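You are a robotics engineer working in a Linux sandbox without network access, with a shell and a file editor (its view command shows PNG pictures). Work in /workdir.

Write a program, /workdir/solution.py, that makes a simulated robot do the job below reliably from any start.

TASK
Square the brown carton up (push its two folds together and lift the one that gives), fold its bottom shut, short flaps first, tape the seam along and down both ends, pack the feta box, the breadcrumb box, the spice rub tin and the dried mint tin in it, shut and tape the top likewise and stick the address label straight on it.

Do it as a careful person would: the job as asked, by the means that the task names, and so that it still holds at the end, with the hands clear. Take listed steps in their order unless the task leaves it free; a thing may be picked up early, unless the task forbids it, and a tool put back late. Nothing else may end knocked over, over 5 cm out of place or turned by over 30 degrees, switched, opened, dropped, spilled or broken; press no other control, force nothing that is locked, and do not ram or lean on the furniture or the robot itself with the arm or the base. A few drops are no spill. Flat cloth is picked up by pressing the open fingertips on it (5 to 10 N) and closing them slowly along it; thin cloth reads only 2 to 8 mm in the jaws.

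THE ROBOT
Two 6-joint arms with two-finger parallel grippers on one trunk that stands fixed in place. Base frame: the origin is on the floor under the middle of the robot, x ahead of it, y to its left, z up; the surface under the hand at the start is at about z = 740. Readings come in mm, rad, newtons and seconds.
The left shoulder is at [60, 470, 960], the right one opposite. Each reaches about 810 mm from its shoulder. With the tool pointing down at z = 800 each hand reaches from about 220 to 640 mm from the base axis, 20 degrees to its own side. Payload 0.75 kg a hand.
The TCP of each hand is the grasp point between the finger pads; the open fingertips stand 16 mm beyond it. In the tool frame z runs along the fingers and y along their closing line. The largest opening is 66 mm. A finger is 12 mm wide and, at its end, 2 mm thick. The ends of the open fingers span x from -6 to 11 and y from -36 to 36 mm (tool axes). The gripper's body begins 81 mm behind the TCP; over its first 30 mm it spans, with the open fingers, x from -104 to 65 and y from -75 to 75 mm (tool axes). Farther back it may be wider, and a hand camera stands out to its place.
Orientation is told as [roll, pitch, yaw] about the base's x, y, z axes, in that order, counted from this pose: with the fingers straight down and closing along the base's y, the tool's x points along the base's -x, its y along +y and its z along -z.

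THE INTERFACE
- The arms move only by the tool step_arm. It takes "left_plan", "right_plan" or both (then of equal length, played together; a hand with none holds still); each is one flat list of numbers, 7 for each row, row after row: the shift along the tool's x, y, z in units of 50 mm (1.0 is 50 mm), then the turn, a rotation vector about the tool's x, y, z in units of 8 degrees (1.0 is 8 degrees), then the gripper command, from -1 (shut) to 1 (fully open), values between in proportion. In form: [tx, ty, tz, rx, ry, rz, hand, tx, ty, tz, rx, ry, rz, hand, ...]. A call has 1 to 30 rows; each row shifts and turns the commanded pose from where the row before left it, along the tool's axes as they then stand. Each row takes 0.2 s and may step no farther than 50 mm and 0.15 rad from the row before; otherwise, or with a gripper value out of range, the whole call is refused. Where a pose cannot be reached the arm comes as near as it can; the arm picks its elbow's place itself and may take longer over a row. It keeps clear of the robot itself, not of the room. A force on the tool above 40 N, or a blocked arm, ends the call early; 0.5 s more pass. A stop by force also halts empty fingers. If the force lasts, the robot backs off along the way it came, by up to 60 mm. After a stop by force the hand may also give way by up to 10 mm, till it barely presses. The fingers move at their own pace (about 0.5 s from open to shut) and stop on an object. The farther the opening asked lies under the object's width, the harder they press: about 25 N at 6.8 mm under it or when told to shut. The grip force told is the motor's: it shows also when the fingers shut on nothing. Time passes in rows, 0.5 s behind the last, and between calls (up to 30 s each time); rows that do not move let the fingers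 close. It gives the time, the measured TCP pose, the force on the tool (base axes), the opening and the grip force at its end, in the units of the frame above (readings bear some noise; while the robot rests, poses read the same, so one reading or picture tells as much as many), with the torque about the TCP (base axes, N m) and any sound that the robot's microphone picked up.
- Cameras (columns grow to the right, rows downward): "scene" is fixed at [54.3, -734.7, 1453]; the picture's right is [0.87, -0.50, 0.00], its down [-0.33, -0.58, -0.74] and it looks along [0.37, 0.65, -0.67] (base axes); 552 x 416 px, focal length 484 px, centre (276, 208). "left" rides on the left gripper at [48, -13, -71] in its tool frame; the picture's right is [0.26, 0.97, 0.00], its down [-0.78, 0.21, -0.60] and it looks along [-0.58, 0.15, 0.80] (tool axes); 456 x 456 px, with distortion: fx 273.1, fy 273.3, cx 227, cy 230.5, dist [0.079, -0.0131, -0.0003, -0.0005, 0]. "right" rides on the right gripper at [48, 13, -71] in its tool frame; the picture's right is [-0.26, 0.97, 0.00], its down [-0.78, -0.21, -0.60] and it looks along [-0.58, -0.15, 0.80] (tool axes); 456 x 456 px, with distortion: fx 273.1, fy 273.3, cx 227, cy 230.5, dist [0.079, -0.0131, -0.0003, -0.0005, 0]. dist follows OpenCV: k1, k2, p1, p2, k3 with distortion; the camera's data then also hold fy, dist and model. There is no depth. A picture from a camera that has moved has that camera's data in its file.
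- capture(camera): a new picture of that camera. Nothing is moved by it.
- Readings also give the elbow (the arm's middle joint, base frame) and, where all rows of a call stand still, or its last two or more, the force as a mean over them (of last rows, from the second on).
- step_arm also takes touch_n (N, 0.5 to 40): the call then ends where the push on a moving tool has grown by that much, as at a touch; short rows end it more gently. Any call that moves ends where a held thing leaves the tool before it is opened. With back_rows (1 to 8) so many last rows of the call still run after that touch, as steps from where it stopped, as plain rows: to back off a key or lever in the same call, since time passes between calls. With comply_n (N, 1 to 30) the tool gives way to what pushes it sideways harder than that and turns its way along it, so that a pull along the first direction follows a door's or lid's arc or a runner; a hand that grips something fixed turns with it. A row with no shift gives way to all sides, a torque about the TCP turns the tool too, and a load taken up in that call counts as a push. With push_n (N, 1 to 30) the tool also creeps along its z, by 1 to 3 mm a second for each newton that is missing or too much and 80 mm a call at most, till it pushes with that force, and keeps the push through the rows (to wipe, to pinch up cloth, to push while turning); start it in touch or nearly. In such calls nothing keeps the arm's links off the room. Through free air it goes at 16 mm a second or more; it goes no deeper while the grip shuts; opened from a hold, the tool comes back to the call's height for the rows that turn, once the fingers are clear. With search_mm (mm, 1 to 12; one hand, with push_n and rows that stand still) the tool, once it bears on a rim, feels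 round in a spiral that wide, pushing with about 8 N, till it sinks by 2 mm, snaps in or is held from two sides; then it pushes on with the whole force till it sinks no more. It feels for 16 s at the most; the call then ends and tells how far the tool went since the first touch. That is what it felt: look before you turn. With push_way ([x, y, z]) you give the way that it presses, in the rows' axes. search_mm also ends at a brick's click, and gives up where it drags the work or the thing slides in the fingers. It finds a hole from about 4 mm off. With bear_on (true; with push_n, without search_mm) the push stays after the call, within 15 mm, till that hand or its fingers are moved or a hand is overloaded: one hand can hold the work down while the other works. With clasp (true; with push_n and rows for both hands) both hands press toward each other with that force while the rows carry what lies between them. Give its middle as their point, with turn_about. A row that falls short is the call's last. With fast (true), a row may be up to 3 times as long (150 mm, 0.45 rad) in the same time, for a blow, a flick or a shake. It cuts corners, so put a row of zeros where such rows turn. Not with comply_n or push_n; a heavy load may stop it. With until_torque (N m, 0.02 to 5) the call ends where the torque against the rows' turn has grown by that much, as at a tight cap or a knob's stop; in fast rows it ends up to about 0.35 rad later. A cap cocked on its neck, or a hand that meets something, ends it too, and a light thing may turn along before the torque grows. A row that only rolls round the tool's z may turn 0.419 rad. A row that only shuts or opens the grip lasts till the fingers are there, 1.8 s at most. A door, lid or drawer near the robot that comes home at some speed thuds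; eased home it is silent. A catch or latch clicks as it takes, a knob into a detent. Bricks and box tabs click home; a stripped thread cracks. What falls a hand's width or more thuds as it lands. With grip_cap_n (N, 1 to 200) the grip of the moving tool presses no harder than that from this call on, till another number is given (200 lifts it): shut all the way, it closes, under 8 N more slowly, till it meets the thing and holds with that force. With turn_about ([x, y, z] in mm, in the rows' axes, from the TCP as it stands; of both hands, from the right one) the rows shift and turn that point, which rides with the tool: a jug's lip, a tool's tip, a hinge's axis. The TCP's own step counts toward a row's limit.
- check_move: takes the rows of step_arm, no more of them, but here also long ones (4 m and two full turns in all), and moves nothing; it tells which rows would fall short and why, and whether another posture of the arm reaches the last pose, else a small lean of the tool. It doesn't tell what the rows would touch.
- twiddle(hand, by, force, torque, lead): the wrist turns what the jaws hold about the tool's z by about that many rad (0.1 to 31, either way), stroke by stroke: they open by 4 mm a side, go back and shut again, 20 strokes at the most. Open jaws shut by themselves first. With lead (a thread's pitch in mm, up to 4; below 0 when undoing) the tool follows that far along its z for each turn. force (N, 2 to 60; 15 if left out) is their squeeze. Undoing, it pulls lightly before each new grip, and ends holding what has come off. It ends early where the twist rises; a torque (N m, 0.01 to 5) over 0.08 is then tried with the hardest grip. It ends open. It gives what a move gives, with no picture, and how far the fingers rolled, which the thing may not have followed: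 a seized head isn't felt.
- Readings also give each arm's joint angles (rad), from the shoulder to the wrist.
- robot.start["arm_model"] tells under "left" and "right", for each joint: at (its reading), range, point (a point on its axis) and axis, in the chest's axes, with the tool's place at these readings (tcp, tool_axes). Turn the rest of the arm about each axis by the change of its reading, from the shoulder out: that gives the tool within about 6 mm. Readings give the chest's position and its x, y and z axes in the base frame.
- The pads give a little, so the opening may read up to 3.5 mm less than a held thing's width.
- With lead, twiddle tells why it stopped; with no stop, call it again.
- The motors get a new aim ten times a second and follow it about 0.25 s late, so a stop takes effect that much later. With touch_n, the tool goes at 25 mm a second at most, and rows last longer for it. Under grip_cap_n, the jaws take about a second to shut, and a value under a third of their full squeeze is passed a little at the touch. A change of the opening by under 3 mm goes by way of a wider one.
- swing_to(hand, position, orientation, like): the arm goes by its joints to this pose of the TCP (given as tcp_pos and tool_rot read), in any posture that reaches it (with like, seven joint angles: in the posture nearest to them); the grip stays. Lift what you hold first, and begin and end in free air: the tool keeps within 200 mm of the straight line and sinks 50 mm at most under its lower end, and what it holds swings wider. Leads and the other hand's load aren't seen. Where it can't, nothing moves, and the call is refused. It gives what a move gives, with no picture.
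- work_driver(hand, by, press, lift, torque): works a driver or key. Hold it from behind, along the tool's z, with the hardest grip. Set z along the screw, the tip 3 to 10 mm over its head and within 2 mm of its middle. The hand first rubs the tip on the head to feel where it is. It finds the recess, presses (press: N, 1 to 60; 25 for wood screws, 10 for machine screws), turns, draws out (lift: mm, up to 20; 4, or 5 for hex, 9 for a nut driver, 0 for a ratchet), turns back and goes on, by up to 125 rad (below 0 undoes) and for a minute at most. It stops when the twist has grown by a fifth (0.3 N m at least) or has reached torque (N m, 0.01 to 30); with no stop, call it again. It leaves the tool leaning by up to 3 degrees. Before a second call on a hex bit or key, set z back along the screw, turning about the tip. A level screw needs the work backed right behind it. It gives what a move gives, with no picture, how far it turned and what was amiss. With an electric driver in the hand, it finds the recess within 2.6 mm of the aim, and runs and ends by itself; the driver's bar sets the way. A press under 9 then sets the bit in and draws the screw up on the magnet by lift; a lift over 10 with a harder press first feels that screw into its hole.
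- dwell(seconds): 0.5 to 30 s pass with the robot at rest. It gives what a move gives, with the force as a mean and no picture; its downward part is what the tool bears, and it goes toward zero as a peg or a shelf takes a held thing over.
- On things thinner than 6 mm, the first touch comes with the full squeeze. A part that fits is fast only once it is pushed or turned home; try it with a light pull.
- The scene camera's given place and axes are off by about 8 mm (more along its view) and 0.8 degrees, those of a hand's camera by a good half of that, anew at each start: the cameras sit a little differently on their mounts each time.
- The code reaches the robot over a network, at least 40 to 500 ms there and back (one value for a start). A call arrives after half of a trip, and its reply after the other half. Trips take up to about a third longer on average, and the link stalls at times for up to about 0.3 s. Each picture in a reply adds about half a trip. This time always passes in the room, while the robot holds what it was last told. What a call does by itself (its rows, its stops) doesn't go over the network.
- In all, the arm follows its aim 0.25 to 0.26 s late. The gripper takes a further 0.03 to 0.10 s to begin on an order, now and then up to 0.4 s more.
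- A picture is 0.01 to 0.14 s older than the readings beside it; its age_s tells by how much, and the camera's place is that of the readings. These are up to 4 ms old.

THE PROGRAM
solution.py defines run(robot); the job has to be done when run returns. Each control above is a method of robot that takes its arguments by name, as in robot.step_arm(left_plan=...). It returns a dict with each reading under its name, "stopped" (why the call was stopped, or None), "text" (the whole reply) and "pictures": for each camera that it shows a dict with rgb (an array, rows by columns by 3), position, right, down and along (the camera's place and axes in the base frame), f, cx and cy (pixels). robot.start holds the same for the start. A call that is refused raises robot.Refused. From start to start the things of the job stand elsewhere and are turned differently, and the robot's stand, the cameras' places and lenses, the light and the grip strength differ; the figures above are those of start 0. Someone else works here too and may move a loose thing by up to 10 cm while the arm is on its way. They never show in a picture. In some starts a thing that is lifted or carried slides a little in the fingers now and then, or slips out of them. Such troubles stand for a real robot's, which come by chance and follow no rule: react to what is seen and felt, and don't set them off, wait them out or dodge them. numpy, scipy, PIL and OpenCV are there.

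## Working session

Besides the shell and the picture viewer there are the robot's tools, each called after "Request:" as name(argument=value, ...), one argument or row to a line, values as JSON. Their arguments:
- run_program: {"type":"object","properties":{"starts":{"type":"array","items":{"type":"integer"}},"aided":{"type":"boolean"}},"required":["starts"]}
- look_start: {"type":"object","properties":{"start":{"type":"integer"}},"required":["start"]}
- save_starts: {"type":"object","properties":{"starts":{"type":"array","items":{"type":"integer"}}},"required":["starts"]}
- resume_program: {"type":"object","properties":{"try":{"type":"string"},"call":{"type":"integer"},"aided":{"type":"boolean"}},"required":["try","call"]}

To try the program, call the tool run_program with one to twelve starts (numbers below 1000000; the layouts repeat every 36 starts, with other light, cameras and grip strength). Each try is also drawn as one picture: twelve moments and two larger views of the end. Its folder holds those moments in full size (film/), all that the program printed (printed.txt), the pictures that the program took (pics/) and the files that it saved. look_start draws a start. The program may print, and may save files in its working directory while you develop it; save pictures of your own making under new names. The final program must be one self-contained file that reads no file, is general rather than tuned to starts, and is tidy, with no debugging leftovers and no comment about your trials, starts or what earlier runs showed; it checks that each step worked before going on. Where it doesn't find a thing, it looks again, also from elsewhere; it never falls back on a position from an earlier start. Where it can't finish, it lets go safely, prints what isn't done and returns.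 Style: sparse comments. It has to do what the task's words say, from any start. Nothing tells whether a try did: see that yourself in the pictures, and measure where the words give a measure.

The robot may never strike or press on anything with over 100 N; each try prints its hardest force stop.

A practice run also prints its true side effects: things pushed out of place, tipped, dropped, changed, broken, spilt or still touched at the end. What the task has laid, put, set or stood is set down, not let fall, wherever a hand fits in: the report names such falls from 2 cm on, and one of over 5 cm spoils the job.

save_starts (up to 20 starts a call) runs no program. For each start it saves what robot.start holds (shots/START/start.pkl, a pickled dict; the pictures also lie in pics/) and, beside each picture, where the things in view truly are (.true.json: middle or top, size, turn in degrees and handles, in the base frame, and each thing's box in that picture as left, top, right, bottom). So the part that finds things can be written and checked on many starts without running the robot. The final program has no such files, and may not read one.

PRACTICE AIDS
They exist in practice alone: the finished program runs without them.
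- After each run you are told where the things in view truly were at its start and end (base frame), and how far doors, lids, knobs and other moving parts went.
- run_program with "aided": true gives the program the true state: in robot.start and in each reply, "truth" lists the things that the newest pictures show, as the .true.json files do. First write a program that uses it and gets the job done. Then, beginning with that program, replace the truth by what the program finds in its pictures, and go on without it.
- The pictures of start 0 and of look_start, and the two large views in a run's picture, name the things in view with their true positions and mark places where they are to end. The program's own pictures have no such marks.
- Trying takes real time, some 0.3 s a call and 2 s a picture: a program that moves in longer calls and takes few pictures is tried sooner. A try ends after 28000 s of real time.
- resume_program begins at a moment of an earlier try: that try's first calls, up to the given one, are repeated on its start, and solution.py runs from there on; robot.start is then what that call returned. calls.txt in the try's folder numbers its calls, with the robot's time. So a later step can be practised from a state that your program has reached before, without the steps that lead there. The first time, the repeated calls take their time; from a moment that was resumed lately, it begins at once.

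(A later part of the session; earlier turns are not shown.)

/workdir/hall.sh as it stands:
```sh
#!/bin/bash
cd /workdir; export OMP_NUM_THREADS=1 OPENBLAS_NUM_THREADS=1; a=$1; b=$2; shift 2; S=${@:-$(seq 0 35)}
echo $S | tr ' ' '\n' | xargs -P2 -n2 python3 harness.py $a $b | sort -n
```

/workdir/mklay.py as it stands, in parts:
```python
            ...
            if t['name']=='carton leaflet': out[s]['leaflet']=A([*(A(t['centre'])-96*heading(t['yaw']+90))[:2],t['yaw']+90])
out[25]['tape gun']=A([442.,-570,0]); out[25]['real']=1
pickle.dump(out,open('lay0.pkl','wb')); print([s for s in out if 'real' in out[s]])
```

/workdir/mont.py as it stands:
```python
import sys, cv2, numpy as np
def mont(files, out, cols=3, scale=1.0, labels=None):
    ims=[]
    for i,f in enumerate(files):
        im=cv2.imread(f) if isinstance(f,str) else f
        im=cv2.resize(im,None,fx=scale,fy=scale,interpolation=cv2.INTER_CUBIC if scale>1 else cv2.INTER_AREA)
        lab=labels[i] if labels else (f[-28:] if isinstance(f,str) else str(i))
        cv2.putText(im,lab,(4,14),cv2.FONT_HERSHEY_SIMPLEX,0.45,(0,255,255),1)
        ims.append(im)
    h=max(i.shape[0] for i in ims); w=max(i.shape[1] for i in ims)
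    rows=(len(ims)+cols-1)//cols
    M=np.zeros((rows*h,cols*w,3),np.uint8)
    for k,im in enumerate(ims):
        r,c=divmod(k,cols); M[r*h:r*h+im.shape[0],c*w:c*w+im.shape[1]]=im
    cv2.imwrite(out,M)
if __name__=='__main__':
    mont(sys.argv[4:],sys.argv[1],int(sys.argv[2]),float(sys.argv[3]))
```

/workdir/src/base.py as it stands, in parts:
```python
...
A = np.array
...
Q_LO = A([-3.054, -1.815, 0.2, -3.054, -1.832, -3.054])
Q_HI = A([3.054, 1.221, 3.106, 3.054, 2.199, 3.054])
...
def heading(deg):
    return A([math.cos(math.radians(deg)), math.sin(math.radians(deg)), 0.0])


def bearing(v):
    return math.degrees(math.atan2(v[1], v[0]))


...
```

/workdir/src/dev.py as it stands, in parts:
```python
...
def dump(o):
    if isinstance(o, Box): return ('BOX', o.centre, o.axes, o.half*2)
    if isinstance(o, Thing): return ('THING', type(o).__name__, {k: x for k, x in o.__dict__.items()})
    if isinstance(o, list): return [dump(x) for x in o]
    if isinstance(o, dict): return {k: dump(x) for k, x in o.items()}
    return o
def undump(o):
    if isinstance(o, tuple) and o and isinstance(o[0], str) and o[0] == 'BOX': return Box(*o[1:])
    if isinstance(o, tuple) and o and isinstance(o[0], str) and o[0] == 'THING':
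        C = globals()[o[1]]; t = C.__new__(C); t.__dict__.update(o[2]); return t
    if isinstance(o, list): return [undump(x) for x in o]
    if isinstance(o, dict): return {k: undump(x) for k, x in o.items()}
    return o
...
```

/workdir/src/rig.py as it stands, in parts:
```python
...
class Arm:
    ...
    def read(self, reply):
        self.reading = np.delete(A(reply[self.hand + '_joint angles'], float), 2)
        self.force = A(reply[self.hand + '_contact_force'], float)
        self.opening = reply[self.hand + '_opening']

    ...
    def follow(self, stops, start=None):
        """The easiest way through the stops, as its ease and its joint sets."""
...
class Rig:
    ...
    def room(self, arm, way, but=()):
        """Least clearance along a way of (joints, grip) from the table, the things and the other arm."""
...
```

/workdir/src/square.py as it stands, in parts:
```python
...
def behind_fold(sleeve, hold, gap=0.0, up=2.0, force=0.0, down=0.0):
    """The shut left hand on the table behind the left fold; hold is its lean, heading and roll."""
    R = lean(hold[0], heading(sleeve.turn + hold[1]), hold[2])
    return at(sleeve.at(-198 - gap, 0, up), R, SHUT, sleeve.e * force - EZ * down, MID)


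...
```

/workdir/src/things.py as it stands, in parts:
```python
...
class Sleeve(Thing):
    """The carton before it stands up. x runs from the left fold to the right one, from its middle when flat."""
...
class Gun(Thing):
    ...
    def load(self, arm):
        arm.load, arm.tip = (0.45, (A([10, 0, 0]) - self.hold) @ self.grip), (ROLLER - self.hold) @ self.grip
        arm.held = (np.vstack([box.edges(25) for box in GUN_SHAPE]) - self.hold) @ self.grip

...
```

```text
truly, at the end (base frame, mm): brown carton middle [423.0, -169.0, 742.0], turned -96.0 degrees; feta box middle [308.0, 27.0, 766.0], turned 92.0 degrees; breadcrumb box middle [403.0, 30.0, 768.0], turned 92.0 degrees; spice rub tin middle [304.0, 136.0, 767.0], turned 2.0 degrees; dried mint tin middle [400.0, 139.0, 769.0], turned 2.0 degrees; address label middle [573.0, 103.0, 815.0], turned -110.0 degrees; red tape gun middle [420.0, -513.0, 769.0], turned -8.0 degrees; brown carton right wall middle [401.0, -363.0, 745.0], turned to 2.0 degrees (shut 90.0, open 0.0); brown carton right bottom flap middle [314.0, -353.0, 745.0], turned to -0.0 degrees (shut 90.0, open 0.0); brown carton back wall middle [405.0, -328.0, 751.0], turned to 178.0 degrees (shut 90.0, open 0.0); brown carton back bottom flap middle [315.0, -318.0, 751.0], turned to 0.0 degrees (shut 90.0, open 0.0); brown carton back top flap middle [496.0, -338.0, 751.0], turned to 0.0 degrees (shut 90.0, open 0.0)
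truly, parts that move: brown carton left bottom flap turns from 90 (shut) to 0 (open) degrees: 0 at the start, 0 to 0 on the way, 0 at the end; brown carton front bottom flap turns from 90 (shut) to 0 (open) degrees: 0 at the start, 0 to 0 on the way, 0 at the end; brown carton left wall turns from 90 (shut) to 0 (open) degrees: 2 at the start, 2 to 2 on the way, 2 at the end; brown carton back bottom flap turns from 90 (shut) to 0 (open) degrees: 0 at the start, 0 to 0 on the way, 0 at the end; brown carton back wall turns from 90 (shut) to 0 (open) degrees: 178 at the start, 178 to 178 on the way, 178 at the end; brown carton right bottom flap turns from 90 (shut) to 0 (open) degrees: -0 at the start, -0 to -0 on the way, -0 at the end; brown carton left top flap turns from 90 (shut) to 0 (open) degrees: 0 at the start, 0 to 0 on the way, 0 at the end; brown carton front top flap turns from 90 (shut) to 0 (open) degrees: 0 at the start, 0 to 0 on the way, 0 at the end
32 see feta box 15 0.77 [307.  26. -90.] mv=206 err=-1,-1,-2.0
32 see breadcrumb box 15 0.83 [405.  30. -90.] mv=171 err=2,0,-2.0
32 see spice rub tin 15 0.72 [306. 137.   0.] mv=94 err=2,1,-0.0
32 see dried mint tin 15 0.82 [402. 140.   0.] mv=10 err=2,1,-0.0
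32 see address label 15 0.89 [576. 102. -22.] mv=46 err=3,-1,-2.5
32 see tape gun 15 0.99 [ 415. -514.   -9.] mv=60 err=-5,-1,-1.4
32 see carton 15 0.32 [ 416. -250.  -97.] mv=41 err=2,-2,-0.6 0.0 2
DONE 0 finding the things call 32 t 57 real 155

start 19: the program ran to its end; ended at 54 s after 32 calls; force stops 0; side effects: none; picture: runs/059_start19/film.png
truly, at the start (base frame, mm): brown carton middle [422.0, -234.0, 742.0], turned -94.0 degrees; feta box middle [329.0, 91.0, 766.0], turned 97.0 degrees; brown carton inside top [377.0, -231.0, 823.0], turned -94.0 degrees; breadcrumb box middle [425.0, 102.0, 768.0], turned 97.0 degrees; spice rub tin middle [317.0, 200.0, 767.0], turned 7.0 degrees; dried mint tin middle [412.0, 211.0, 769.0], turned 7.0 degrees; address label middle [593.0, -38.0, 815.0], turned -108.0 degrees; brown carton left wall middle [424.0, -199.0, 748.0], turned to 2.0 degrees (shut 90.0, open 0.0); brown carton front bottom flap middle [331.0, -227.0, 742.0], turned to 0.0 degrees (shut 90.0, open 0.0); brown carton left bottom flap middle [337.0, -193.0, 748.0], turned to 0.0 degrees (shut 90.0, open 0.0); brown carton back wall middle [410.0, -393.0, 751.0], turned to 178.0 degrees (shut 90.0, open 0.0); brown carton front top flap middle [513.0, -240.0, 742.0], turned to 0.0 degrees (shut 90.0, open 0.0); brown carton left top flap middle [511.0, -205.0, 748.0], turned to 0.0 degrees (shut 90.0, open 0.0); brown carton back bottom flap middle [319.0, -387.0, 751.0], turned to 0.0 degrees (shut 90.0, open 0.0); brown carton back top flap middle [501.0, -400.0, 751.0], turned to 0.0 degrees (shut 90.0, open 0.0); goods board middle [371.0, 144.0, 744.0], turned 7.0 degrees
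truly, at the end (base frame, mm): brown carton middle [422.0, -234.0, 742.0], turned -94.0 degrees; feta box middle [329.0, 91.0, 766.0], turned 97.0 degrees; brown carton inside top [377.0, -231.0, 823.0], turned -94.0 degrees; breadcrumb box middle [425.0, 102.0, 768.0], turned 97.0 degrees; spice rub tin middle [317.0, 200.0, 767.0], turned 7.0 degrees; dried mint tin middle [412.0, 211.0, 769.0], turned 7.0 degrees; address label middle [593.0, -38.0, 815.0], turned -108.0 degrees; brown carton right wall middle [408.0, -429.0, 745.0], turned to 2.0 degrees (shut 90.0, open 0.0); brown carton right bottom flap middle [321.0, -422.0, 745.0], turned to -0.0 degrees (shut 90.0, open 0.0); brown carton back wall middle [410.0, -393.0, 751.0], turned to 178.0 degrees (shut 90.0, open 0.0); red tape gun middle [470.0, -673.0, 769.0], turned 19.0 degrees; brown carton back bottom flap middle [319.0, -387.0, 751.0], turned to 0.0 degrees (shut 90.0, open 0.0); brown carton right top flap middle [495.0, -435.0, 745.0], turned to -0.0 degrees (shut 90.0, open 0.0); brown carton back top flap middle [501.0, -400.0, 751.0], turned to 0.0 degrees (shut 90.0, open 0.0); brown carton front bottom flap middle [331.0, -227.0, 742.0], turned to 0.0 degrees (shut 90.0, open 0.0); brown carton front top flap middle [513.0, -240.0, 742.0], turned to 0.0 degrees (shut 90.0, open 0.0)
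truly, parts that move: brown carton left wall turns from 90 (shut) to 0 (open) degrees: 2 at the start, 2 to 2 on the way, 2 at the end; brown carton front bottom flap turns from 90 (shut) to 0 (open) degrees: 0 at the start, 0 to 0 on the way, 0 at the end; brown carton left bottom flap turns from 90 (shut) to 0 (open) degrees: 0 at the start, 0 to 0 on the way, 0 at the end; brown carton back wall turns from 90 (shut) to 0 (open) degrees: 178 at the start, 178 to 178 on the way, 178 at the end; brown carton front top flap turns from 90 (shut) to 0 (open) degrees: 0 at the start, 0 to 0 on the way, 0 at the end; brown carton left top flap turns from 90 (shut) to 0 (open) degrees: 0 at the start, 0 to 0 on the way, 0 at the end; brown carton back bottom flap turns from 90 (shut) to 0 (open) degrees: 0 at the start, 0 to 0 on the way, 0 at the end; brown carton back top flap turns from 90 (shut) to 0 (open) degrees: 0 at the start, 0 to 0 on the way, 0 at the end
32 see feta box 15 0.80 [328.  94. -82.] mv=141 err=-1,3,1.2
32 see breadcrumb box 15 0.82 [424. 104. -83.] mv=101 err=-1,2,-0.2
32 see spice rub tin 15 0.78 [316. 201.   0.] mv=110 err=-1,1,-0.0
32 see dried mint tin 15 0.83 [411. 213.   0.] mv=83 err=-1,2,-0.0
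32 see address label 15 0.74 [592. -36. -19.] mv=132 err=-1,2,-0.8
32 see tape gun 15 0.95 [ 472. -668.   19.] mv=164 err=2,5,0.4
32 see carton 15 0.32 [ 419. -313.  -94.] mv=76 err=3,-0,0.2 0.0 2
DONE 0 finding the things call 32 t 54 real 166

start 26: the program ran to its end; ended at 54 s after 32 calls; force stops 0; side effects: none; picture: runs/059_start26/film.png
truly, at the start (base frame, mm): brown carton middle [408.0, -310.0, 742.0], turned -89.0 degrees; feta box middle [390.0, 73.0, 766.0], turned 176.0 degrees; brown carton inside top [364.0, -310.0, 823.0], turned -89.0 degrees; breadcrumb box middle [396.0, 169.0, 768.0], turned 176.0 degrees; spice rub tin middle [280.0, 80.0, 767.0], turned 86.0 degrees; dried mint tin middle [286.0, 176.0, 769.0], turned 86.0 degrees; address label middle [581.0, -40.0, 815.0], turned -90.0 degrees; brown carton back wall middle [410.0, -469.0, 751.0], turned to 178.0 degrees (shut 90.0, open 0.0); brown carton back top flap middle [501.0, -468.0, 751.0], turned to 0.0 degrees (shut 90.0, open 0.0); brown carton right wall middle [410.0, -505.0, 745.0], turned to 2.0 degrees (shut 90.0, open 0.0); brown carton right top flap middle [498.0, -504.0, 745.0], turned to -0.0 degrees (shut 90.0, open 0.0); brown carton front top flap middle [500.0, -309.0, 742.0], turned to 0.0 degrees (shut 90.0, open 0.0); brown carton back bottom flap middle [319.0, -470.0, 751.0], turned to 0.0 degrees (shut 90.0, open 0.0); brown carton left wall middle [408.0, -274.0, 748.0], turned to 2.0 degrees (shut 90.0, open 0.0); brown carton left top flap middle [495.0, -273.0, 748.0], turned to 0.0 degrees (shut 90.0, open 0.0); brown carton right bottom flap middle [323.0, -505.0, 745.0], turned to -0.0 degrees (shut 90.0, open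 0.0)
truly, at the end (base frame, mm): brown carton middle [408.0, -310.0, 742.0], turned -89.0 degrees; feta box middle [390.0, 73.0, 766.0], turned 176.0 degrees; brown carton inside top [364.0, -310.0, 823.0], turned -89.0 degrees; breadcrumb box middle [396.0, 169.0, 768.0], turned 176.0 degrees; spice rub tin middle [280.0, 80.0, 767.0], turned 86.0 degrees; dried mint tin middle [286.0, 176.0, 769.0], turned 86.0 degrees; address label middle [581.0, -40.0, 815.0], turned -90.0 degrees; brown carton back wall middle [410.0, -469.0, 751.0], turned to 178.0 degrees (shut 90.0, open 0.0); brown carton back bottom flap middle [319.0, -470.0, 751.0], turned to 0.0 degrees (shut 90.0, open 0.0); brown carton right bottom flap middle [323.0, -505.0, 745.0], turned to -0.0 degrees (shut 90.0, open 0.0); brown carton right wall middle [410.0, -505.0, 745.0], turned to 2.0 degrees (shut 90.0, open 0.0); red tape gun middle [442.0, -670.0, 769.0], turned 0.0 degrees; brown carton right top flap middle [498.0, -504.0, 745.0], turned to -0.0 degrees (shut 90.0, open 0.0); brown carton back top flap middle [501.0, -468.0, 751.0], turned to 0.0 degrees (shut 90.0, open 0.0); brown carton front bottom flap middle [317.0, -310.0, 742.0], turned to 0.0 degrees (shut 90.0, open 0.0); brown carton left bottom flap middle [320.0, -275.0, 748.0], turned to 0.0 degrees (shut 90.0, open 0.0)
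truly, parts that move: brown carton back wall turns from 90 (shut) to 0 (open) degrees: 178 at the start, 178 to 178 on the way, 178 at the end; brown carton back top flap turns from 90 (shut) to 0 (open) degrees: 0 at the start, 0 to 0 on the way, 0 at the end; brown carton right wall turns from 90 (shut) to 0 (open) degrees: 2 at the start, 2 to 2 on the way, 2 at the end; brown carton right top flap turns from 90 (shut) to 0 (open) degrees: -0 at the start, -0 to -0 on the way, -0 at the end; brown carton front top flap turns from 90 (shut) to 0 (open) degrees: 0 at the start, 0 to 0 on the way, 0 at the end; brown carton back bottom flap turns from 90 (shut) to 0 (open) degrees: 0 at the start, 0 to 0 on the way, 0 at the end; brown carton left wall turns from 90 (shut) to 0 (open) degrees: 2 at the start, 2 to 2 on the way, 2 at the end; brown carton left top flap turns from 90 (shut) to 0 (open) degrees: 0 at the start, 0 to 0 on the way, 0 at the end
32 see feta box 15 0.85 [392.  73.  -4.] mv=61 err=2,-0,-0.5
32 see breadcrumb box 15 0.88 [398. 169.  -4.] mv=42 err=2,0,0.2
32 see spice rub tin 15 0.81 [282.  80.   0.] mv=128 err=2,-0,-0.0
32 see dried mint tin 15 0.83 [288. 176.   0.] mv=121 err=2,-0,-0.0
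32 see address label 15 0.86 [583. -40.   0.] mv=120 err=2,-0,0.0
32 see tape gun 15 0.93 [ 444. -669.    0.] mv=130 err=2,1,0.5
32 see carton 15 0.19 [ 412. -391.  -89.] mv=146 err=3,-2,-0.3 0.0 2
DONE 0 finding the things call 32 t 54 real 137

start 29: the program ran to its end; ended at 52 s after 32 calls; force stops 0; side effects: none; picture: runs/059_start29/film.png
truly, at the start (base frame, mm): brown carton middle [461.0, -258.0, 742.0], turned -78.0 degrees; feta box middle [360.0, 63.0, 766.0], turned -3.0 degrees; brown carton inside top [417.0, -267.0, 823.0], turned -78.0 degrees; breadcrumb box middle [354.0, -33.0, 768.0], turned -3.0 degrees; spice rub tin middle [470.0, 57.0, 767.0], turned -93.0 degrees; dried mint tin middle [464.0, -39.0, 769.0], turned -93.0 degrees; address label middle [591.0, -29.0, 815.0], turned -112.0 degrees; brown carton left bottom flap middle [368.0, -242.0, 748.0], turned to 0.0 degrees (shut 90.0, open 0.0); brown carton front bottom flap middle [372.0, -277.0, 742.0], turned to 0.0 degrees (shut 90.0, open 0.0); brown carton left wall middle [453.0, -223.0, 748.0], turned to 2.0 degrees (shut 90.0, open 0.0); goods board middle [405.0, 12.0, 744.0], turned -93.0 degrees; brown carton back bottom flap middle [405.0, -433.0, 751.0], turned to 0.0 degrees (shut 90.0, open 0.0); brown carton back wall middle [495.0, -414.0, 751.0], turned to 178.0 degrees (shut 90.0, open 0.0); brown carton left top flap middle [539.0, -205.0, 748.0], turned to 0.0 degrees (shut 90.0, open 0.0); brown carton front top flap middle [550.0, -238.0, 742.0], turned to 0.0 degrees (shut 90.0, open 0.0); brown carton right bottom flap middle [417.0, -467.0, 745.0], turned to -0.0 degrees (shut 90.0, open 0.0)
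truly, at the end (base frame, mm): brown carton middle [461.0, -258.0, 742.0], turned -78.0 degrees; feta box middle [360.0, 63.0, 766.0], turned -3.0 degrees; brown carton inside top [417.0, -267.0, 823.0], turned -78.0 degrees; breadcrumb box middle [354.0, -33.0, 768.0], turned -3.0 degrees; spice rub tin middle [470.0, 57.0, 767.0], turned -93.0 degrees; dried mint tin middle [464.0, -39.0, 769.0], turned -93.0 degrees; address label middle [591.0, -29.0, 815.0], turned -112.0 degrees; brown carton right bottom flap middle [417.0, -467.0, 745.0], turned to -0.0 degrees (shut 90.0, open 0.0); brown carton back bottom flap middle [405.0, -433.0, 751.0], turned to 0.0 degrees (shut 90.0, open 0.0); red tape gun middle [472.0, -611.0, 769.0], turned -6.0 degrees; brown carton right wall middle [502.0, -448.0, 745.0], turned to 2.0 degrees (shut 90.0, open 0.0); brown carton back wall middle [495.0, -414.0, 751.0], turned to 178.0 degrees (shut 90.0, open 0.0); brown carton right top flap middle [588.0, -430.0, 745.0], turned to -0.0 degrees (shut 90.0, open 0.0); brown carton back top flap middle [584.0, -394.0, 751.0], turned to 0.0 degrees (shut 90.0, open 0.0); brown carton front bottom flap middle [372.0, -277.0, 742.0], turned to 0.0 degrees (shut 90.0, open 0.0); brown carton left bottom flap middle [368.0, -242.0, 748.0], turned to 0.0 degrees (shut 90.0, open 0.0)
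truly, parts that move: brown carton left bottom flap turns from 90 (shut) to 0 (open) degrees: 0 at the start, 0 to 0 on the way, 0 at the end; brown carton front bottom flap turns from 90 (shut) to 0 (open) degrees: 0 at the start, 0 to 0 on the way, 0 at the end; brown carton left wall turns from 90 (shut) to 0 (open) degrees: 2 at the start, 2 to 2 on the way, 2 at the end; brown carton back bottom flap turns from 90 (shut) to 0 (open) degrees: 0 at the start, 0 to 0 on the way, 0 at the end; brown carton back wall turns from 90 (shut) to 0 (open) degrees: 178 at the start, 178 to 178 on the way, 178 at the end; brown carton left top flap turns from 90 (shut) to 0 (open) degrees: 0 at the start, 0 to 0 on the way, 0 at the end; brown carton front top flap turns from 90 (shut) to 0 (open) degrees: 0 at the start, 0 to 0 on the way, 0 at the end; brown carton right bottom flap turns from 90 (shut) to 0 (open) degrees: -0 at the start, -0 to -0 on the way, -0 at the end
32 see feta box 15 0.80 [357.  65.  -3.] mv=80 err=-3,2,0.0
32 see breadcrumb box 15 0.95 [352. -32.  -3.] mv=171 err=-2,1,0.0
32 see spice rub tin 15 0.78 [468.  59.   0.] mv=99 err=-2,2,-0.0
32 see dried mint tin 15 0.84 [463. -37.   0.] mv=178 err=-1,2,-0.0
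32 see address label 15 0.72 [588. -25. -18.] mv=121 err=-3,4,4.0
32 see tape gun 15 0.98 [ 475. -609.   -5.] mv=82 err=3,2,1.2
32 see carton 15 0.26 [ 479. -334.  -77.] mv=126 err=1,1,0.7 0.0 2
DONE 0 finding the things call 32 t 52 real 166

start 32: the program ran to its end; ended at 58 s after 32 calls; force stops 0; side effects: none; picture: runs/059_start32/film.png
truly, at the start (base frame, mm): brown carton middle [463.0, -82.0, 742.0], turned -86.0 degrees; feta box middle [308.0, 243.0, 766.0], turned 85.0 degrees; brown carton inside top [418.0, -85.0, 823.0], turned -86.0 degrees; breadcrumb box middle [404.0, 235.0, 768.0], turned 85.0 degrees; spice rub tin middle [318.0, 353.0, 767.0], turned -5.0 degrees; dried mint tin middle [413.0, 344.0, 769.0], turned -5.0 degrees; address label middle [577.0, 163.0, 815.0], turned -70.0 degrees; brown carton left bottom flap middle [373.0, -53.0, 748.0], turned to 0.0 degrees (shut 90.0, open 0.0); brown carton front bottom flap middle [372.0, -89.0, 742.0], turned to 0.0 degrees (shut 90.0, open 0.0); brown carton left wall middle [460.0, -47.0, 748.0], turned to 2.0 degrees (shut 90.0, open 0.0); brown carton back bottom flap middle [384.0, -248.0, 751.0], turned to 0.0 degrees (shut 90.0, open 0.0); goods board middle [360.0, 287.0, 744.0], turned -5.0 degrees; brown carton back wall middle [475.0, -241.0, 751.0], turned to 178.0 degrees (shut 90.0, open 0.0); brown carton left top flap middle [547.0, -40.0, 748.0], turned to 0.0 degrees (shut 90.0, open 0.0); brown carton front top flap middle [554.0, -75.0, 742.0], turned to 0.0 degrees (shut 90.0, open 0.0); brown carton back top flap middle [566.0, -234.0, 751.0], turned to 0.0 degrees (shut 90.0, open 0.0)
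truly, at the end (base frame, mm): brown carton middle [463.0, -82.0, 742.0], turned -86.0 degrees; feta box middle [308.0, 243.0, 766.0], turned 85.0 degrees; brown carton inside top [418.0, -85.0, 823.0], turned -86.0 degrees; breadcrumb box middle [404.0, 235.0, 768.0], turned 85.0 degrees; spice rub tin middle [318.0, 353.0, 767.0], turned -5.0 degrees; dried mint tin middle [413.0, 344.0, 769.0], turned -5.0 degrees; address label middle [577.0, 163.0, 815.0], turned -70.0 degrees; red tape gun middle [420.0, -485.0, 769.0], turned -16.0 degrees; brown carton right bottom flap middle [390.0, -283.0, 745.0], turned to -0.0 degrees (shut 90.0, open 0.0); goods board middle [360.0, 287.0, 744.0], turned -5.0 degrees; brown carton back bottom flap middle [384.0, -248.0, 751.0], turned to 0.0 degrees (shut 90.0, open 0.0); brown carton right wall middle [478.0, -276.0, 745.0], turned to 2.0 degrees (shut 90.0, open 0.0); brown carton back wall middle [475.0, -241.0, 751.0], turned to 178.0 degrees (shut 90.0, open 0.0); brown carton back top flap middle [566.0, -234.0, 751.0], turned to 0.0 degrees (shut 90.0, open 0.0)
truly, parts that move: brown carton left bottom flap turns from 90 (shut) to 0 (open) degrees: 0 at the start, 0 to 0 on the way, 0 at the end; brown carton front bottom flap turns from 90 (shut) to 0 (open) degrees: 0 at the start, 0 to 0 on the way, 0 at the end; brown carton left wall turns from 90 (shut) to 0 (open) degrees: 2 at the start, 2 to 2 on the way, 2 at the end; brown carton back bottom flap turns from 90 (shut) to 0 (open) degrees: 0 at the start, 0 to 0 on the way, 0 at the end; brown carton back wall turns from 90 (shut) to 0 (open) degrees: 178 at the start, 178 to 178 on the way, 178 at the end; brown carton left top flap turns from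 90 (shut) to 0 (open) degrees: 0 at the start, 0 to 0 on the way, 0 at the end; brown carton front top flap turns from 90 (shut) to 0 (open) degrees: 0 at the start, 0 to 0 on the way, 0 at the end; brown carton back top flap turns from 90 (shut) to 0 (open) degrees: 0 at the start, 0 to 0 on the way, 0 at the end
32 see feta box 15 0.74 [313. 248.  85.] mv=210 err=5,5,-0.2
32 see breadcrumb box 15 0.74 [409. 239.  83.] mv=174 err=5,4,-1.8
32 see spice rub tin 15 0.74 [323. 357.   0.] mv=239 err=5,4,0.0
32 see dried mint tin 15 0.81 [418. 348.   0.] mv=219 err=5,4,0.0
32 see address label 15 0.72 [583. 165.  20.] mv=102 err=6,2,-0.5
32 see tape gun 15 0.66 [ 424. -480.  -14.] mv=90 err=4,5,2.1
32 see carton 15 0.32 [ 474. -160.  -86.] mv=108 err=5,0,0.5 0.0 2
DONE 0 finding the things call 32 t 57 real 160

start 33: the program ran to its end; ended at 60 s after 32 calls; force stops 0; side effects: none; picture: runs/059_start33/film.png
truly, at the start (base frame, mm): brown carton middle [423.0, -79.0, 742.0], turned -64.0 degrees; feta box middle [340.0, 174.0, 766.0], turned 84.0 degrees; brown carton inside top [383.0, -98.0, 823.0], turned -64.0 degrees; breadcrumb box middle [436.0, 165.0, 768.0], turned 84.0 degrees; spice rub tin middle [351.0, 284.0, 767.0], turned -6.0 degrees; dried mint tin middle [446.0, 274.0, 769.0], turned -6.0 degrees; address label middle [588.0, 173.0, 815.0], turned -70.0 degrees; brown carton front bottom flap middle [341.0, -119.0, 742.0], turned to 0.0 degrees (shut 90.0, open 0.0); brown carton left bottom flap middle [329.0, -86.0, 748.0], turned to 0.0 degrees (shut 90.0, open 0.0); brown carton left wall middle [407.0, -47.0, 748.0], turned to 2.0 degrees (shut 90.0, open 0.0); brown carton back bottom flap middle [411.0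, -262.0, 751.0], turned to 0.0 degrees (shut 90.0, open 0.0); brown carton back wall middle [493.0, -222.0, 751.0], turned to 178.0 degrees (shut 90.0, open 0.0); brown carton left top flap middle [485.0, -8.0, 748.0], turned to 0.0 degrees (shut 90.0, open 0.0); brown carton front top flap middle [504.0, -38.0, 742.0], turned to 0.0 degrees (shut 90.0, open 0.0); goods board middle [393.0, 217.0, 744.0], turned -6.0 degrees; brown carton back top flap middle [575.0, -181.0, 751.0], turned to 0.0 degrees (shut 90.0, open 0.0)
truly, at the end (base frame, mm): brown carton middle [423.0, -79.0, 742.0], turned -64.0 degrees; feta box middle [340.0, 174.0, 766.0], turned 84.0 degrees; brown carton inside top [383.0, -98.0, 823.0], turned -64.0 degrees; breadcrumb box middle [436.0, 165.0, 768.0], turned 84.0 degrees; spice rub tin middle [351.0, 284.0, 767.0], turned -6.0 degrees; dried mint tin middle [446.0, 274.0, 769.0], turned -6.0 degrees; address label middle [588.0, 173.0, 815.0], turned -70.0 degrees; red tape gun middle [422.0, -467.0, 769.0], turned -26.0 degrees; brown carton right bottom flap middle [431.0, -292.0, 745.0], turned to -0.0 degrees (shut 90.0, open 0.0); brown carton back bottom flap middle [411.0, -262.0, 751.0], turned to 0.0 degrees (shut 90.0, open 0.0); goods board middle [393.0, 217.0, 744.0], turned -6.0 degrees; brown carton right wall middle [509.0, -254.0, 745.0], turned to 2.0 degrees (shut 90.0, open 0.0); brown carton back wall middle [493.0, -222.0, 751.0], turned to 178.0 degrees (shut 90.0, open 0.0)
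truly, parts that move: brown carton front bottom flap turns from 90 (shut) to 0 (open) degrees: 0 at the start, 0 to 0 on the way, 0 at the end; brown carton left bottom flap turns from 90 (shut) to 0 (open) degrees: 0 at the start, 0 to 0 on the way, 0 at the end; brown carton left wall turns from 90 (shut) to 0 (open) degrees: 2 at the start, 2 to 2 on the way, 2 at the end; brown carton back bottom flap turns from 90 (shut) to 0 (open) degrees: 0 at the start, 0 to 0 on the way, 0 at the end; brown carton back wall turns from 90 (shut) to 0 (open) degrees: 178 at the start, 178 to 178 on the way, 178 at the end; brown carton left top flap turns from 90 (shut) to 0 (open) degrees: 0 at the start, 0 to 0 on the way, 0 at the end; brown carton front top flap turns from 90 (shut) to 0 (open) degrees: 0 at the start, 0 to 0 on the way, 0 at the end; brown carton back top flap turns from 90 (shut) to 0 (open) degrees: 0 at the start, 0 to 0 on the way, 0 at the end
32 see feta box 15 0.86 [345. 174.  84.] mv=133 err=5,-0,0.0
32 see breadcrumb box 15 0.77 [441. 165.  85.] mv=121 err=5,0,0.8
32 see spice rub tin 15 0.74 [356. 283.   0.] mv=159 err=5,-1,0.0
32 see dried mint tin 15 0.88 [452. 274.   0.] mv=153 err=6,-0,0.0
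32 see address label 15 0.78 [593. 172.  18.] mv=107 err=5,-1,-2.0
32 see tape gun 15 0.70 [ 428. -471.  -28.] mv=122 err=6,-4,-2.4
32 see carton 15 0.30 [ 464. -152.  -64.] mv=170 err=6,-2,0.2 0.0 2
DONE 0 finding the things call 32 t 59 real 145

start 34: the program ran to its end; ended at 58 s after 32 calls; force stops 0; side effects: none; picture: runs/059_start34/film.png
truly, at the start (base frame, mm): brown carton middle [409.0, -137.0, 742.0], turned -103.0 degrees; feta box middle [322.0, 155.0, 766.0], turned 6.0 degrees; brown carton inside top [366.0, -127.0, 823.0], turned -103.0 degrees; breadcrumb box middle [332.0, 59.0, 768.0], turned 6.0 degrees; spice rub tin middle [431.0, 166.0, 767.0], turned -84.0 degrees; dried mint tin middle [441.0, 70.0, 769.0], turned -84.0 degrees; address label middle [573.0, 33.0, 815.0], turned -85.0 degrees; brown carton left bottom flap middle [332.0, -83.0, 748.0], turned to 0.0 degrees (shut 90.0, open 0.0); brown carton front bottom flap middle [320.0, -116.0, 742.0], turned to 0.0 degrees (shut 90.0, open 0.0); brown carton left wall middle [417.0, -103.0, 748.0], turned to 2.0 degrees (shut 90.0, open 0.0); brown carton back bottom flap middle [284.0, -272.0, 751.0], turned to 0.0 degrees (shut 90.0, open 0.0); brown carton back wall middle [373.0, -293.0, 751.0], turned to 178.0 degrees (shut 90.0, open 0.0); brown carton left top flap middle [502.0, -123.0, 748.0], turned to 0.0 degrees (shut 90.0, open 0.0); brown carton front top flap middle [498.0, -158.0, 742.0], turned to 0.0 degrees (shut 90.0, open 0.0); goods board middle [375.0, 112.0, 744.0], turned -84.0 degrees; brown carton back top flap middle [462.0, -314.0, 751.0], turned to 0.0 degrees (shut 90.0, open 0.0)
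truly, at the end (base frame, mm): brown carton middle [409.0, -137.0, 742.0], turned -103.0 degrees; feta box middle [322.0, 155.0, 766.0], turned 6.0 degrees; breadcrumb box middle [332.0, 59.0, 768.0], turned 6.0 degrees; spice rub tin middle [431.0, 166.0, 767.0], turned -84.0 degrees; dried mint tin middle [441.0, 70.0, 769.0], turned -84.0 degrees; address label middle [573.0, 33.0, 815.0], turned -85.0 degrees; red tape gun middle [419.0, -517.0, 769.0], turned 1.0 degrees; brown carton right top flap middle [450.0, -347.0, 745.0], turned to -0.0 degrees (shut 90.0, open 0.0); brown carton right wall middle [365.0, -327.0, 745.0], turned to 2.0 degrees (shut 90.0, open 0.0); brown carton back top flap middle [462.0, -314.0, 751.0], turned to 0.0 degrees (shut 90.0, open 0.0); brown carton back wall middle [373.0, -293.0, 751.0], turned to 178.0 degrees (shut 90.0, open 0.0); brown carton back bottom flap middle [284.0, -272.0, 751.0], turned to 0.0 degrees (shut 90.0, open 0.0)
truly, parts that move: brown carton left bottom flap turns from 90 (shut) to 0 (open) degrees: 0 at the start, 0 to 0 on the way, 0 at the end; brown carton front bottom flap turns from 90 (shut) to 0 (open) degrees: 0 at the start, 0 to 0 on the way, 0 at the end; brown carton left wall turns from 90 (shut) to 0 (open) degrees: 2 at the start, 2 to 2 on the way, 2 at the end; brown carton back bottom flap turns from 90 (shut) to 0 (open) degrees: 0 at the start, 0 to 0 on the way, 0 at the end; brown carton back wall turns from 90 (shut) to 0 (open) degrees: 178 at the start, 178 to 178 on the way, 178 at the end; brown carton left top flap turns from 90 (shut) to 0 (open) degrees: 0 at the start, 0 to 0 on the way, 0 at the end; brown carton front top flap turns from 90 (shut) to 0 (open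) degrees: 0 at the start, 0 to 0 on the way, 0 at the end; brown carton back top flap turns from 90 (shut) to 0 (open) degrees: 0 at the start, 0 to 0 on the way, 0 at the end
32 see feta box 15 0.78 [320. 153.   6.] mv=87 err=-2,-2,0.0
32 see breadcrumb box 15 0.85 [329.  59.   6.] mv=105 err=-3,-0,0.0
32 see spice rub tin 15 0.82 [430. 165.   0.] mv=46 err=-1,-1,0.0
32 see dried mint tin 15 0.83 [440.  70.   0.] mv=72 err=-1,0,0.0
32 see address label 15 0.79 [570.  34.   7.] mv=56 err=-3,1,1.8
32 see tape gun 15 0.74 [ 417. -518.    1.] mv=42 err=-2,-1,0.1
32 see carton 15 0.31 [ 394. -217. -103.] mv=90 err=3,-3,0.4 0.0 2
DONE 0 finding the things call 32 t 57 real 136
```

```bash
cd /workdir
python3 - <<'E'
s=open('/workdir/mklay.py').read()
s=s.replace("pickle.dump(out,","out[25]['tape gun']=A([442.,-570,0]); out[25]['real']=1\npickle.dump(out,")
open('/workdir/mklay.py','w').write(s)
E
python3 mklay.py
python3 - <<'E'
import os; os.chdir('/workdir')
exec(open('lib.py').read())
LAY=pickle.load(open('lay0.pkl','rb'))
for d in sorted(glob.glob('runs/059*')):
    s=int(d.split('start')[1]); w=undump(pickle.load(open(d+'/ck_1.pkl','rb'))['world'])['leaflet']
    print(s,[( (b.centre-b.axes@A([5,0,165])).round()[:2], round(bearing(b.axes[:,0]))) for b in w],LAY[s].get('leaflet'),LAY[s]['foot'])
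E
```

```text
[3, 5, 7, 11, 15, 16, 19, 25, 26, 29, 32, 33, 34]
11 [(array([ 665., -253.]), -2)] [ 662.37 -281.63   -5.  ] 647.0
15 [(array([ 646., -278.]), -9)] [ 647.18 -296.98   -9.  ] 630
16 [(array([ 662., -290.]), 13)] [ 665.1  -286.96   12.  ] 634.0
19 [(array([ 676., -352.]), 0)] [ 676.01 -354.32   -1.  ] 689.0
26 [(array([ 642., -386.]), -12)] [ 666. -360.    0.] 657.0
29 [(array([ 690., -374.]), 0)] [ 689.06 -379.65   -2.  ] 691.0
3 [(array([ 648., -308.]), 4)] [ 652.53 -322.03    6.  ] 654.0
32 [(array([ 679., -140.]), -14)] [ 675.85 -141.78  -14.  ] 630
33 [(array([ 750., -230.]), -9)] [ 687.53 -178.97   -6.  ] 681.0
34 [(array([ 678., -320.]), -7)] [ 664.46 -323.33  -10.  ] 682.0
5 [(array([ 702., -171.]), 0)] [ 693.13 -136.98   -3.  ] 683.0
7 [(array([ 661., -166.]), -3)] [ 666. -160.    0.] 657.0
```

```bash
cd /workdir; cat > harness_extra.py <<'E'
def square_up(rig,sleeve):
    def parts(arm,stops):
        e,w=arm.follow(stops)
        if not w: return 'none'
        qs=A([q for q,_ in w]); lim=np.degrees(np.minimum(qs-Q_LO,Q_HI-qs).min(0))
        return f'e{e:.0f}(j{lim.argmin()}={lim.min():.0f} el={np.degrees(qs[:,2].min()-.4):.0f} wr={np.degrees(np.abs(qs[:,4]).min()):.0f}) r{rig.room(arm,w,("carton","table","arm")):.0f}'
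    for x,y,turn in ((400,-144,-88),(385,-165,-85),(350,-150,-70),(370,-185,-80),(325,-160,-60),(340,-200,-70),(310,-195,-55)):
        end=Sleeve((*(A([x,y])+198*heading(turn)[:2]),turn),50)
        for hold in ((48,20,-90),(44,0,-90)):
            print((x,y,turn),hold,*[parts(rig.left,[behind_fold(end,hold,*g)]*2) for g in ((0,2),(25,17),(70,140))],file=sys.stderr)
E
timeout 500 python3 harness.py 0 2 25; rm harness_extra.py
```

```text
25 ok t=52 p=3 cpu=0(400, -144, -88) (48, 20, -90) e7(j1=8 el=38 wr=12) r78 e5(j1=14 el=48 wr=10) r65 e12(j1=35 el=61 wr=17) r114
(400, -144, -88) (44, 0, -90) e2(j1=2 el=23 wr=35) r48 e9(j1=9 el=35 wr=33) r44 e29(j1=29 el=49 wr=39) r122
(385, -165, -85) (48, 20, -90) e6(j1=6 el=34 wr=12) r104 e3(j1=13 el=45 wr=8) r86 e10(j1=34 el=59 wr=15) r127
(385, -165, -85) (44, 0, -90) e1(j1=1 el=20 wr=33) r72 e9(j1=9 el=34 wr=29) r69 e29(j1=29 el=49 wr=35) r134
(350, -150, -70) (48, 20, -90) e11(j1=11 el=44 wr=16) r92 e10(j1=17 el=54 wr=14) r82 e13(j5=21 el=68 wr=18) r135
(350, -150, -70) (44, 0, -90) e8(j1=11 el=42 wr=13) r94 e5(j1=18 el=53 wr=10) r78 e12(j1=39 el=66 wr=17) r126
(370, -185, -80) (48, 20, -90) e4(j1=4 el=28 wr=15) r121 e6(j1=11 el=41 wr=10) r109 e11(j1=32 el=57 wr=15) r145
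(370, -185, -80) (44, 0, -90) none e8(j1=8 el=33 wr=25) r98 e25(j1=30 el=49 wr=30) r146
(325, -160, -60) (48, 20, -90) e8(j1=8 el=39 wr=29) r101 e15(j1=15 el=49 wr=27) r94 e27(j1=36 el=63 wr=32) r162
(325, -160, -60) (44, 0, -90) e9(j1=12 el=43 wr=13) r111 e6(j1=18 el=53 wr=11) r95 e13(j1=39 el=66 wr=18) r151
(340, -200, -70) (48, 20, -90) e1(j1=1 el=23 wr=25) r131 e9(j1=9 el=37 wr=21) r123 e19(j5=29 el=54 wr=24) r172
(340, -200, -70) (44, 0, -90) e2(j1=2 el=22 wr=23) r139 e10(j1=10 el=36 wr=17) r124 e18(j1=32 el=53 wr=22) r162
(310, -195, -55) (48, 20, -90) none e7(j1=7 el=32 wr=38) r123 e28(j1=28 el=49 wr=42) r188
(310, -195, -55) (44, 0, -90) e5(j1=5 el=29 wr=24) r138 e12(j1=12 el=41 wr=20) r131 e22(j1=33 el=55 wr=26) r185
```

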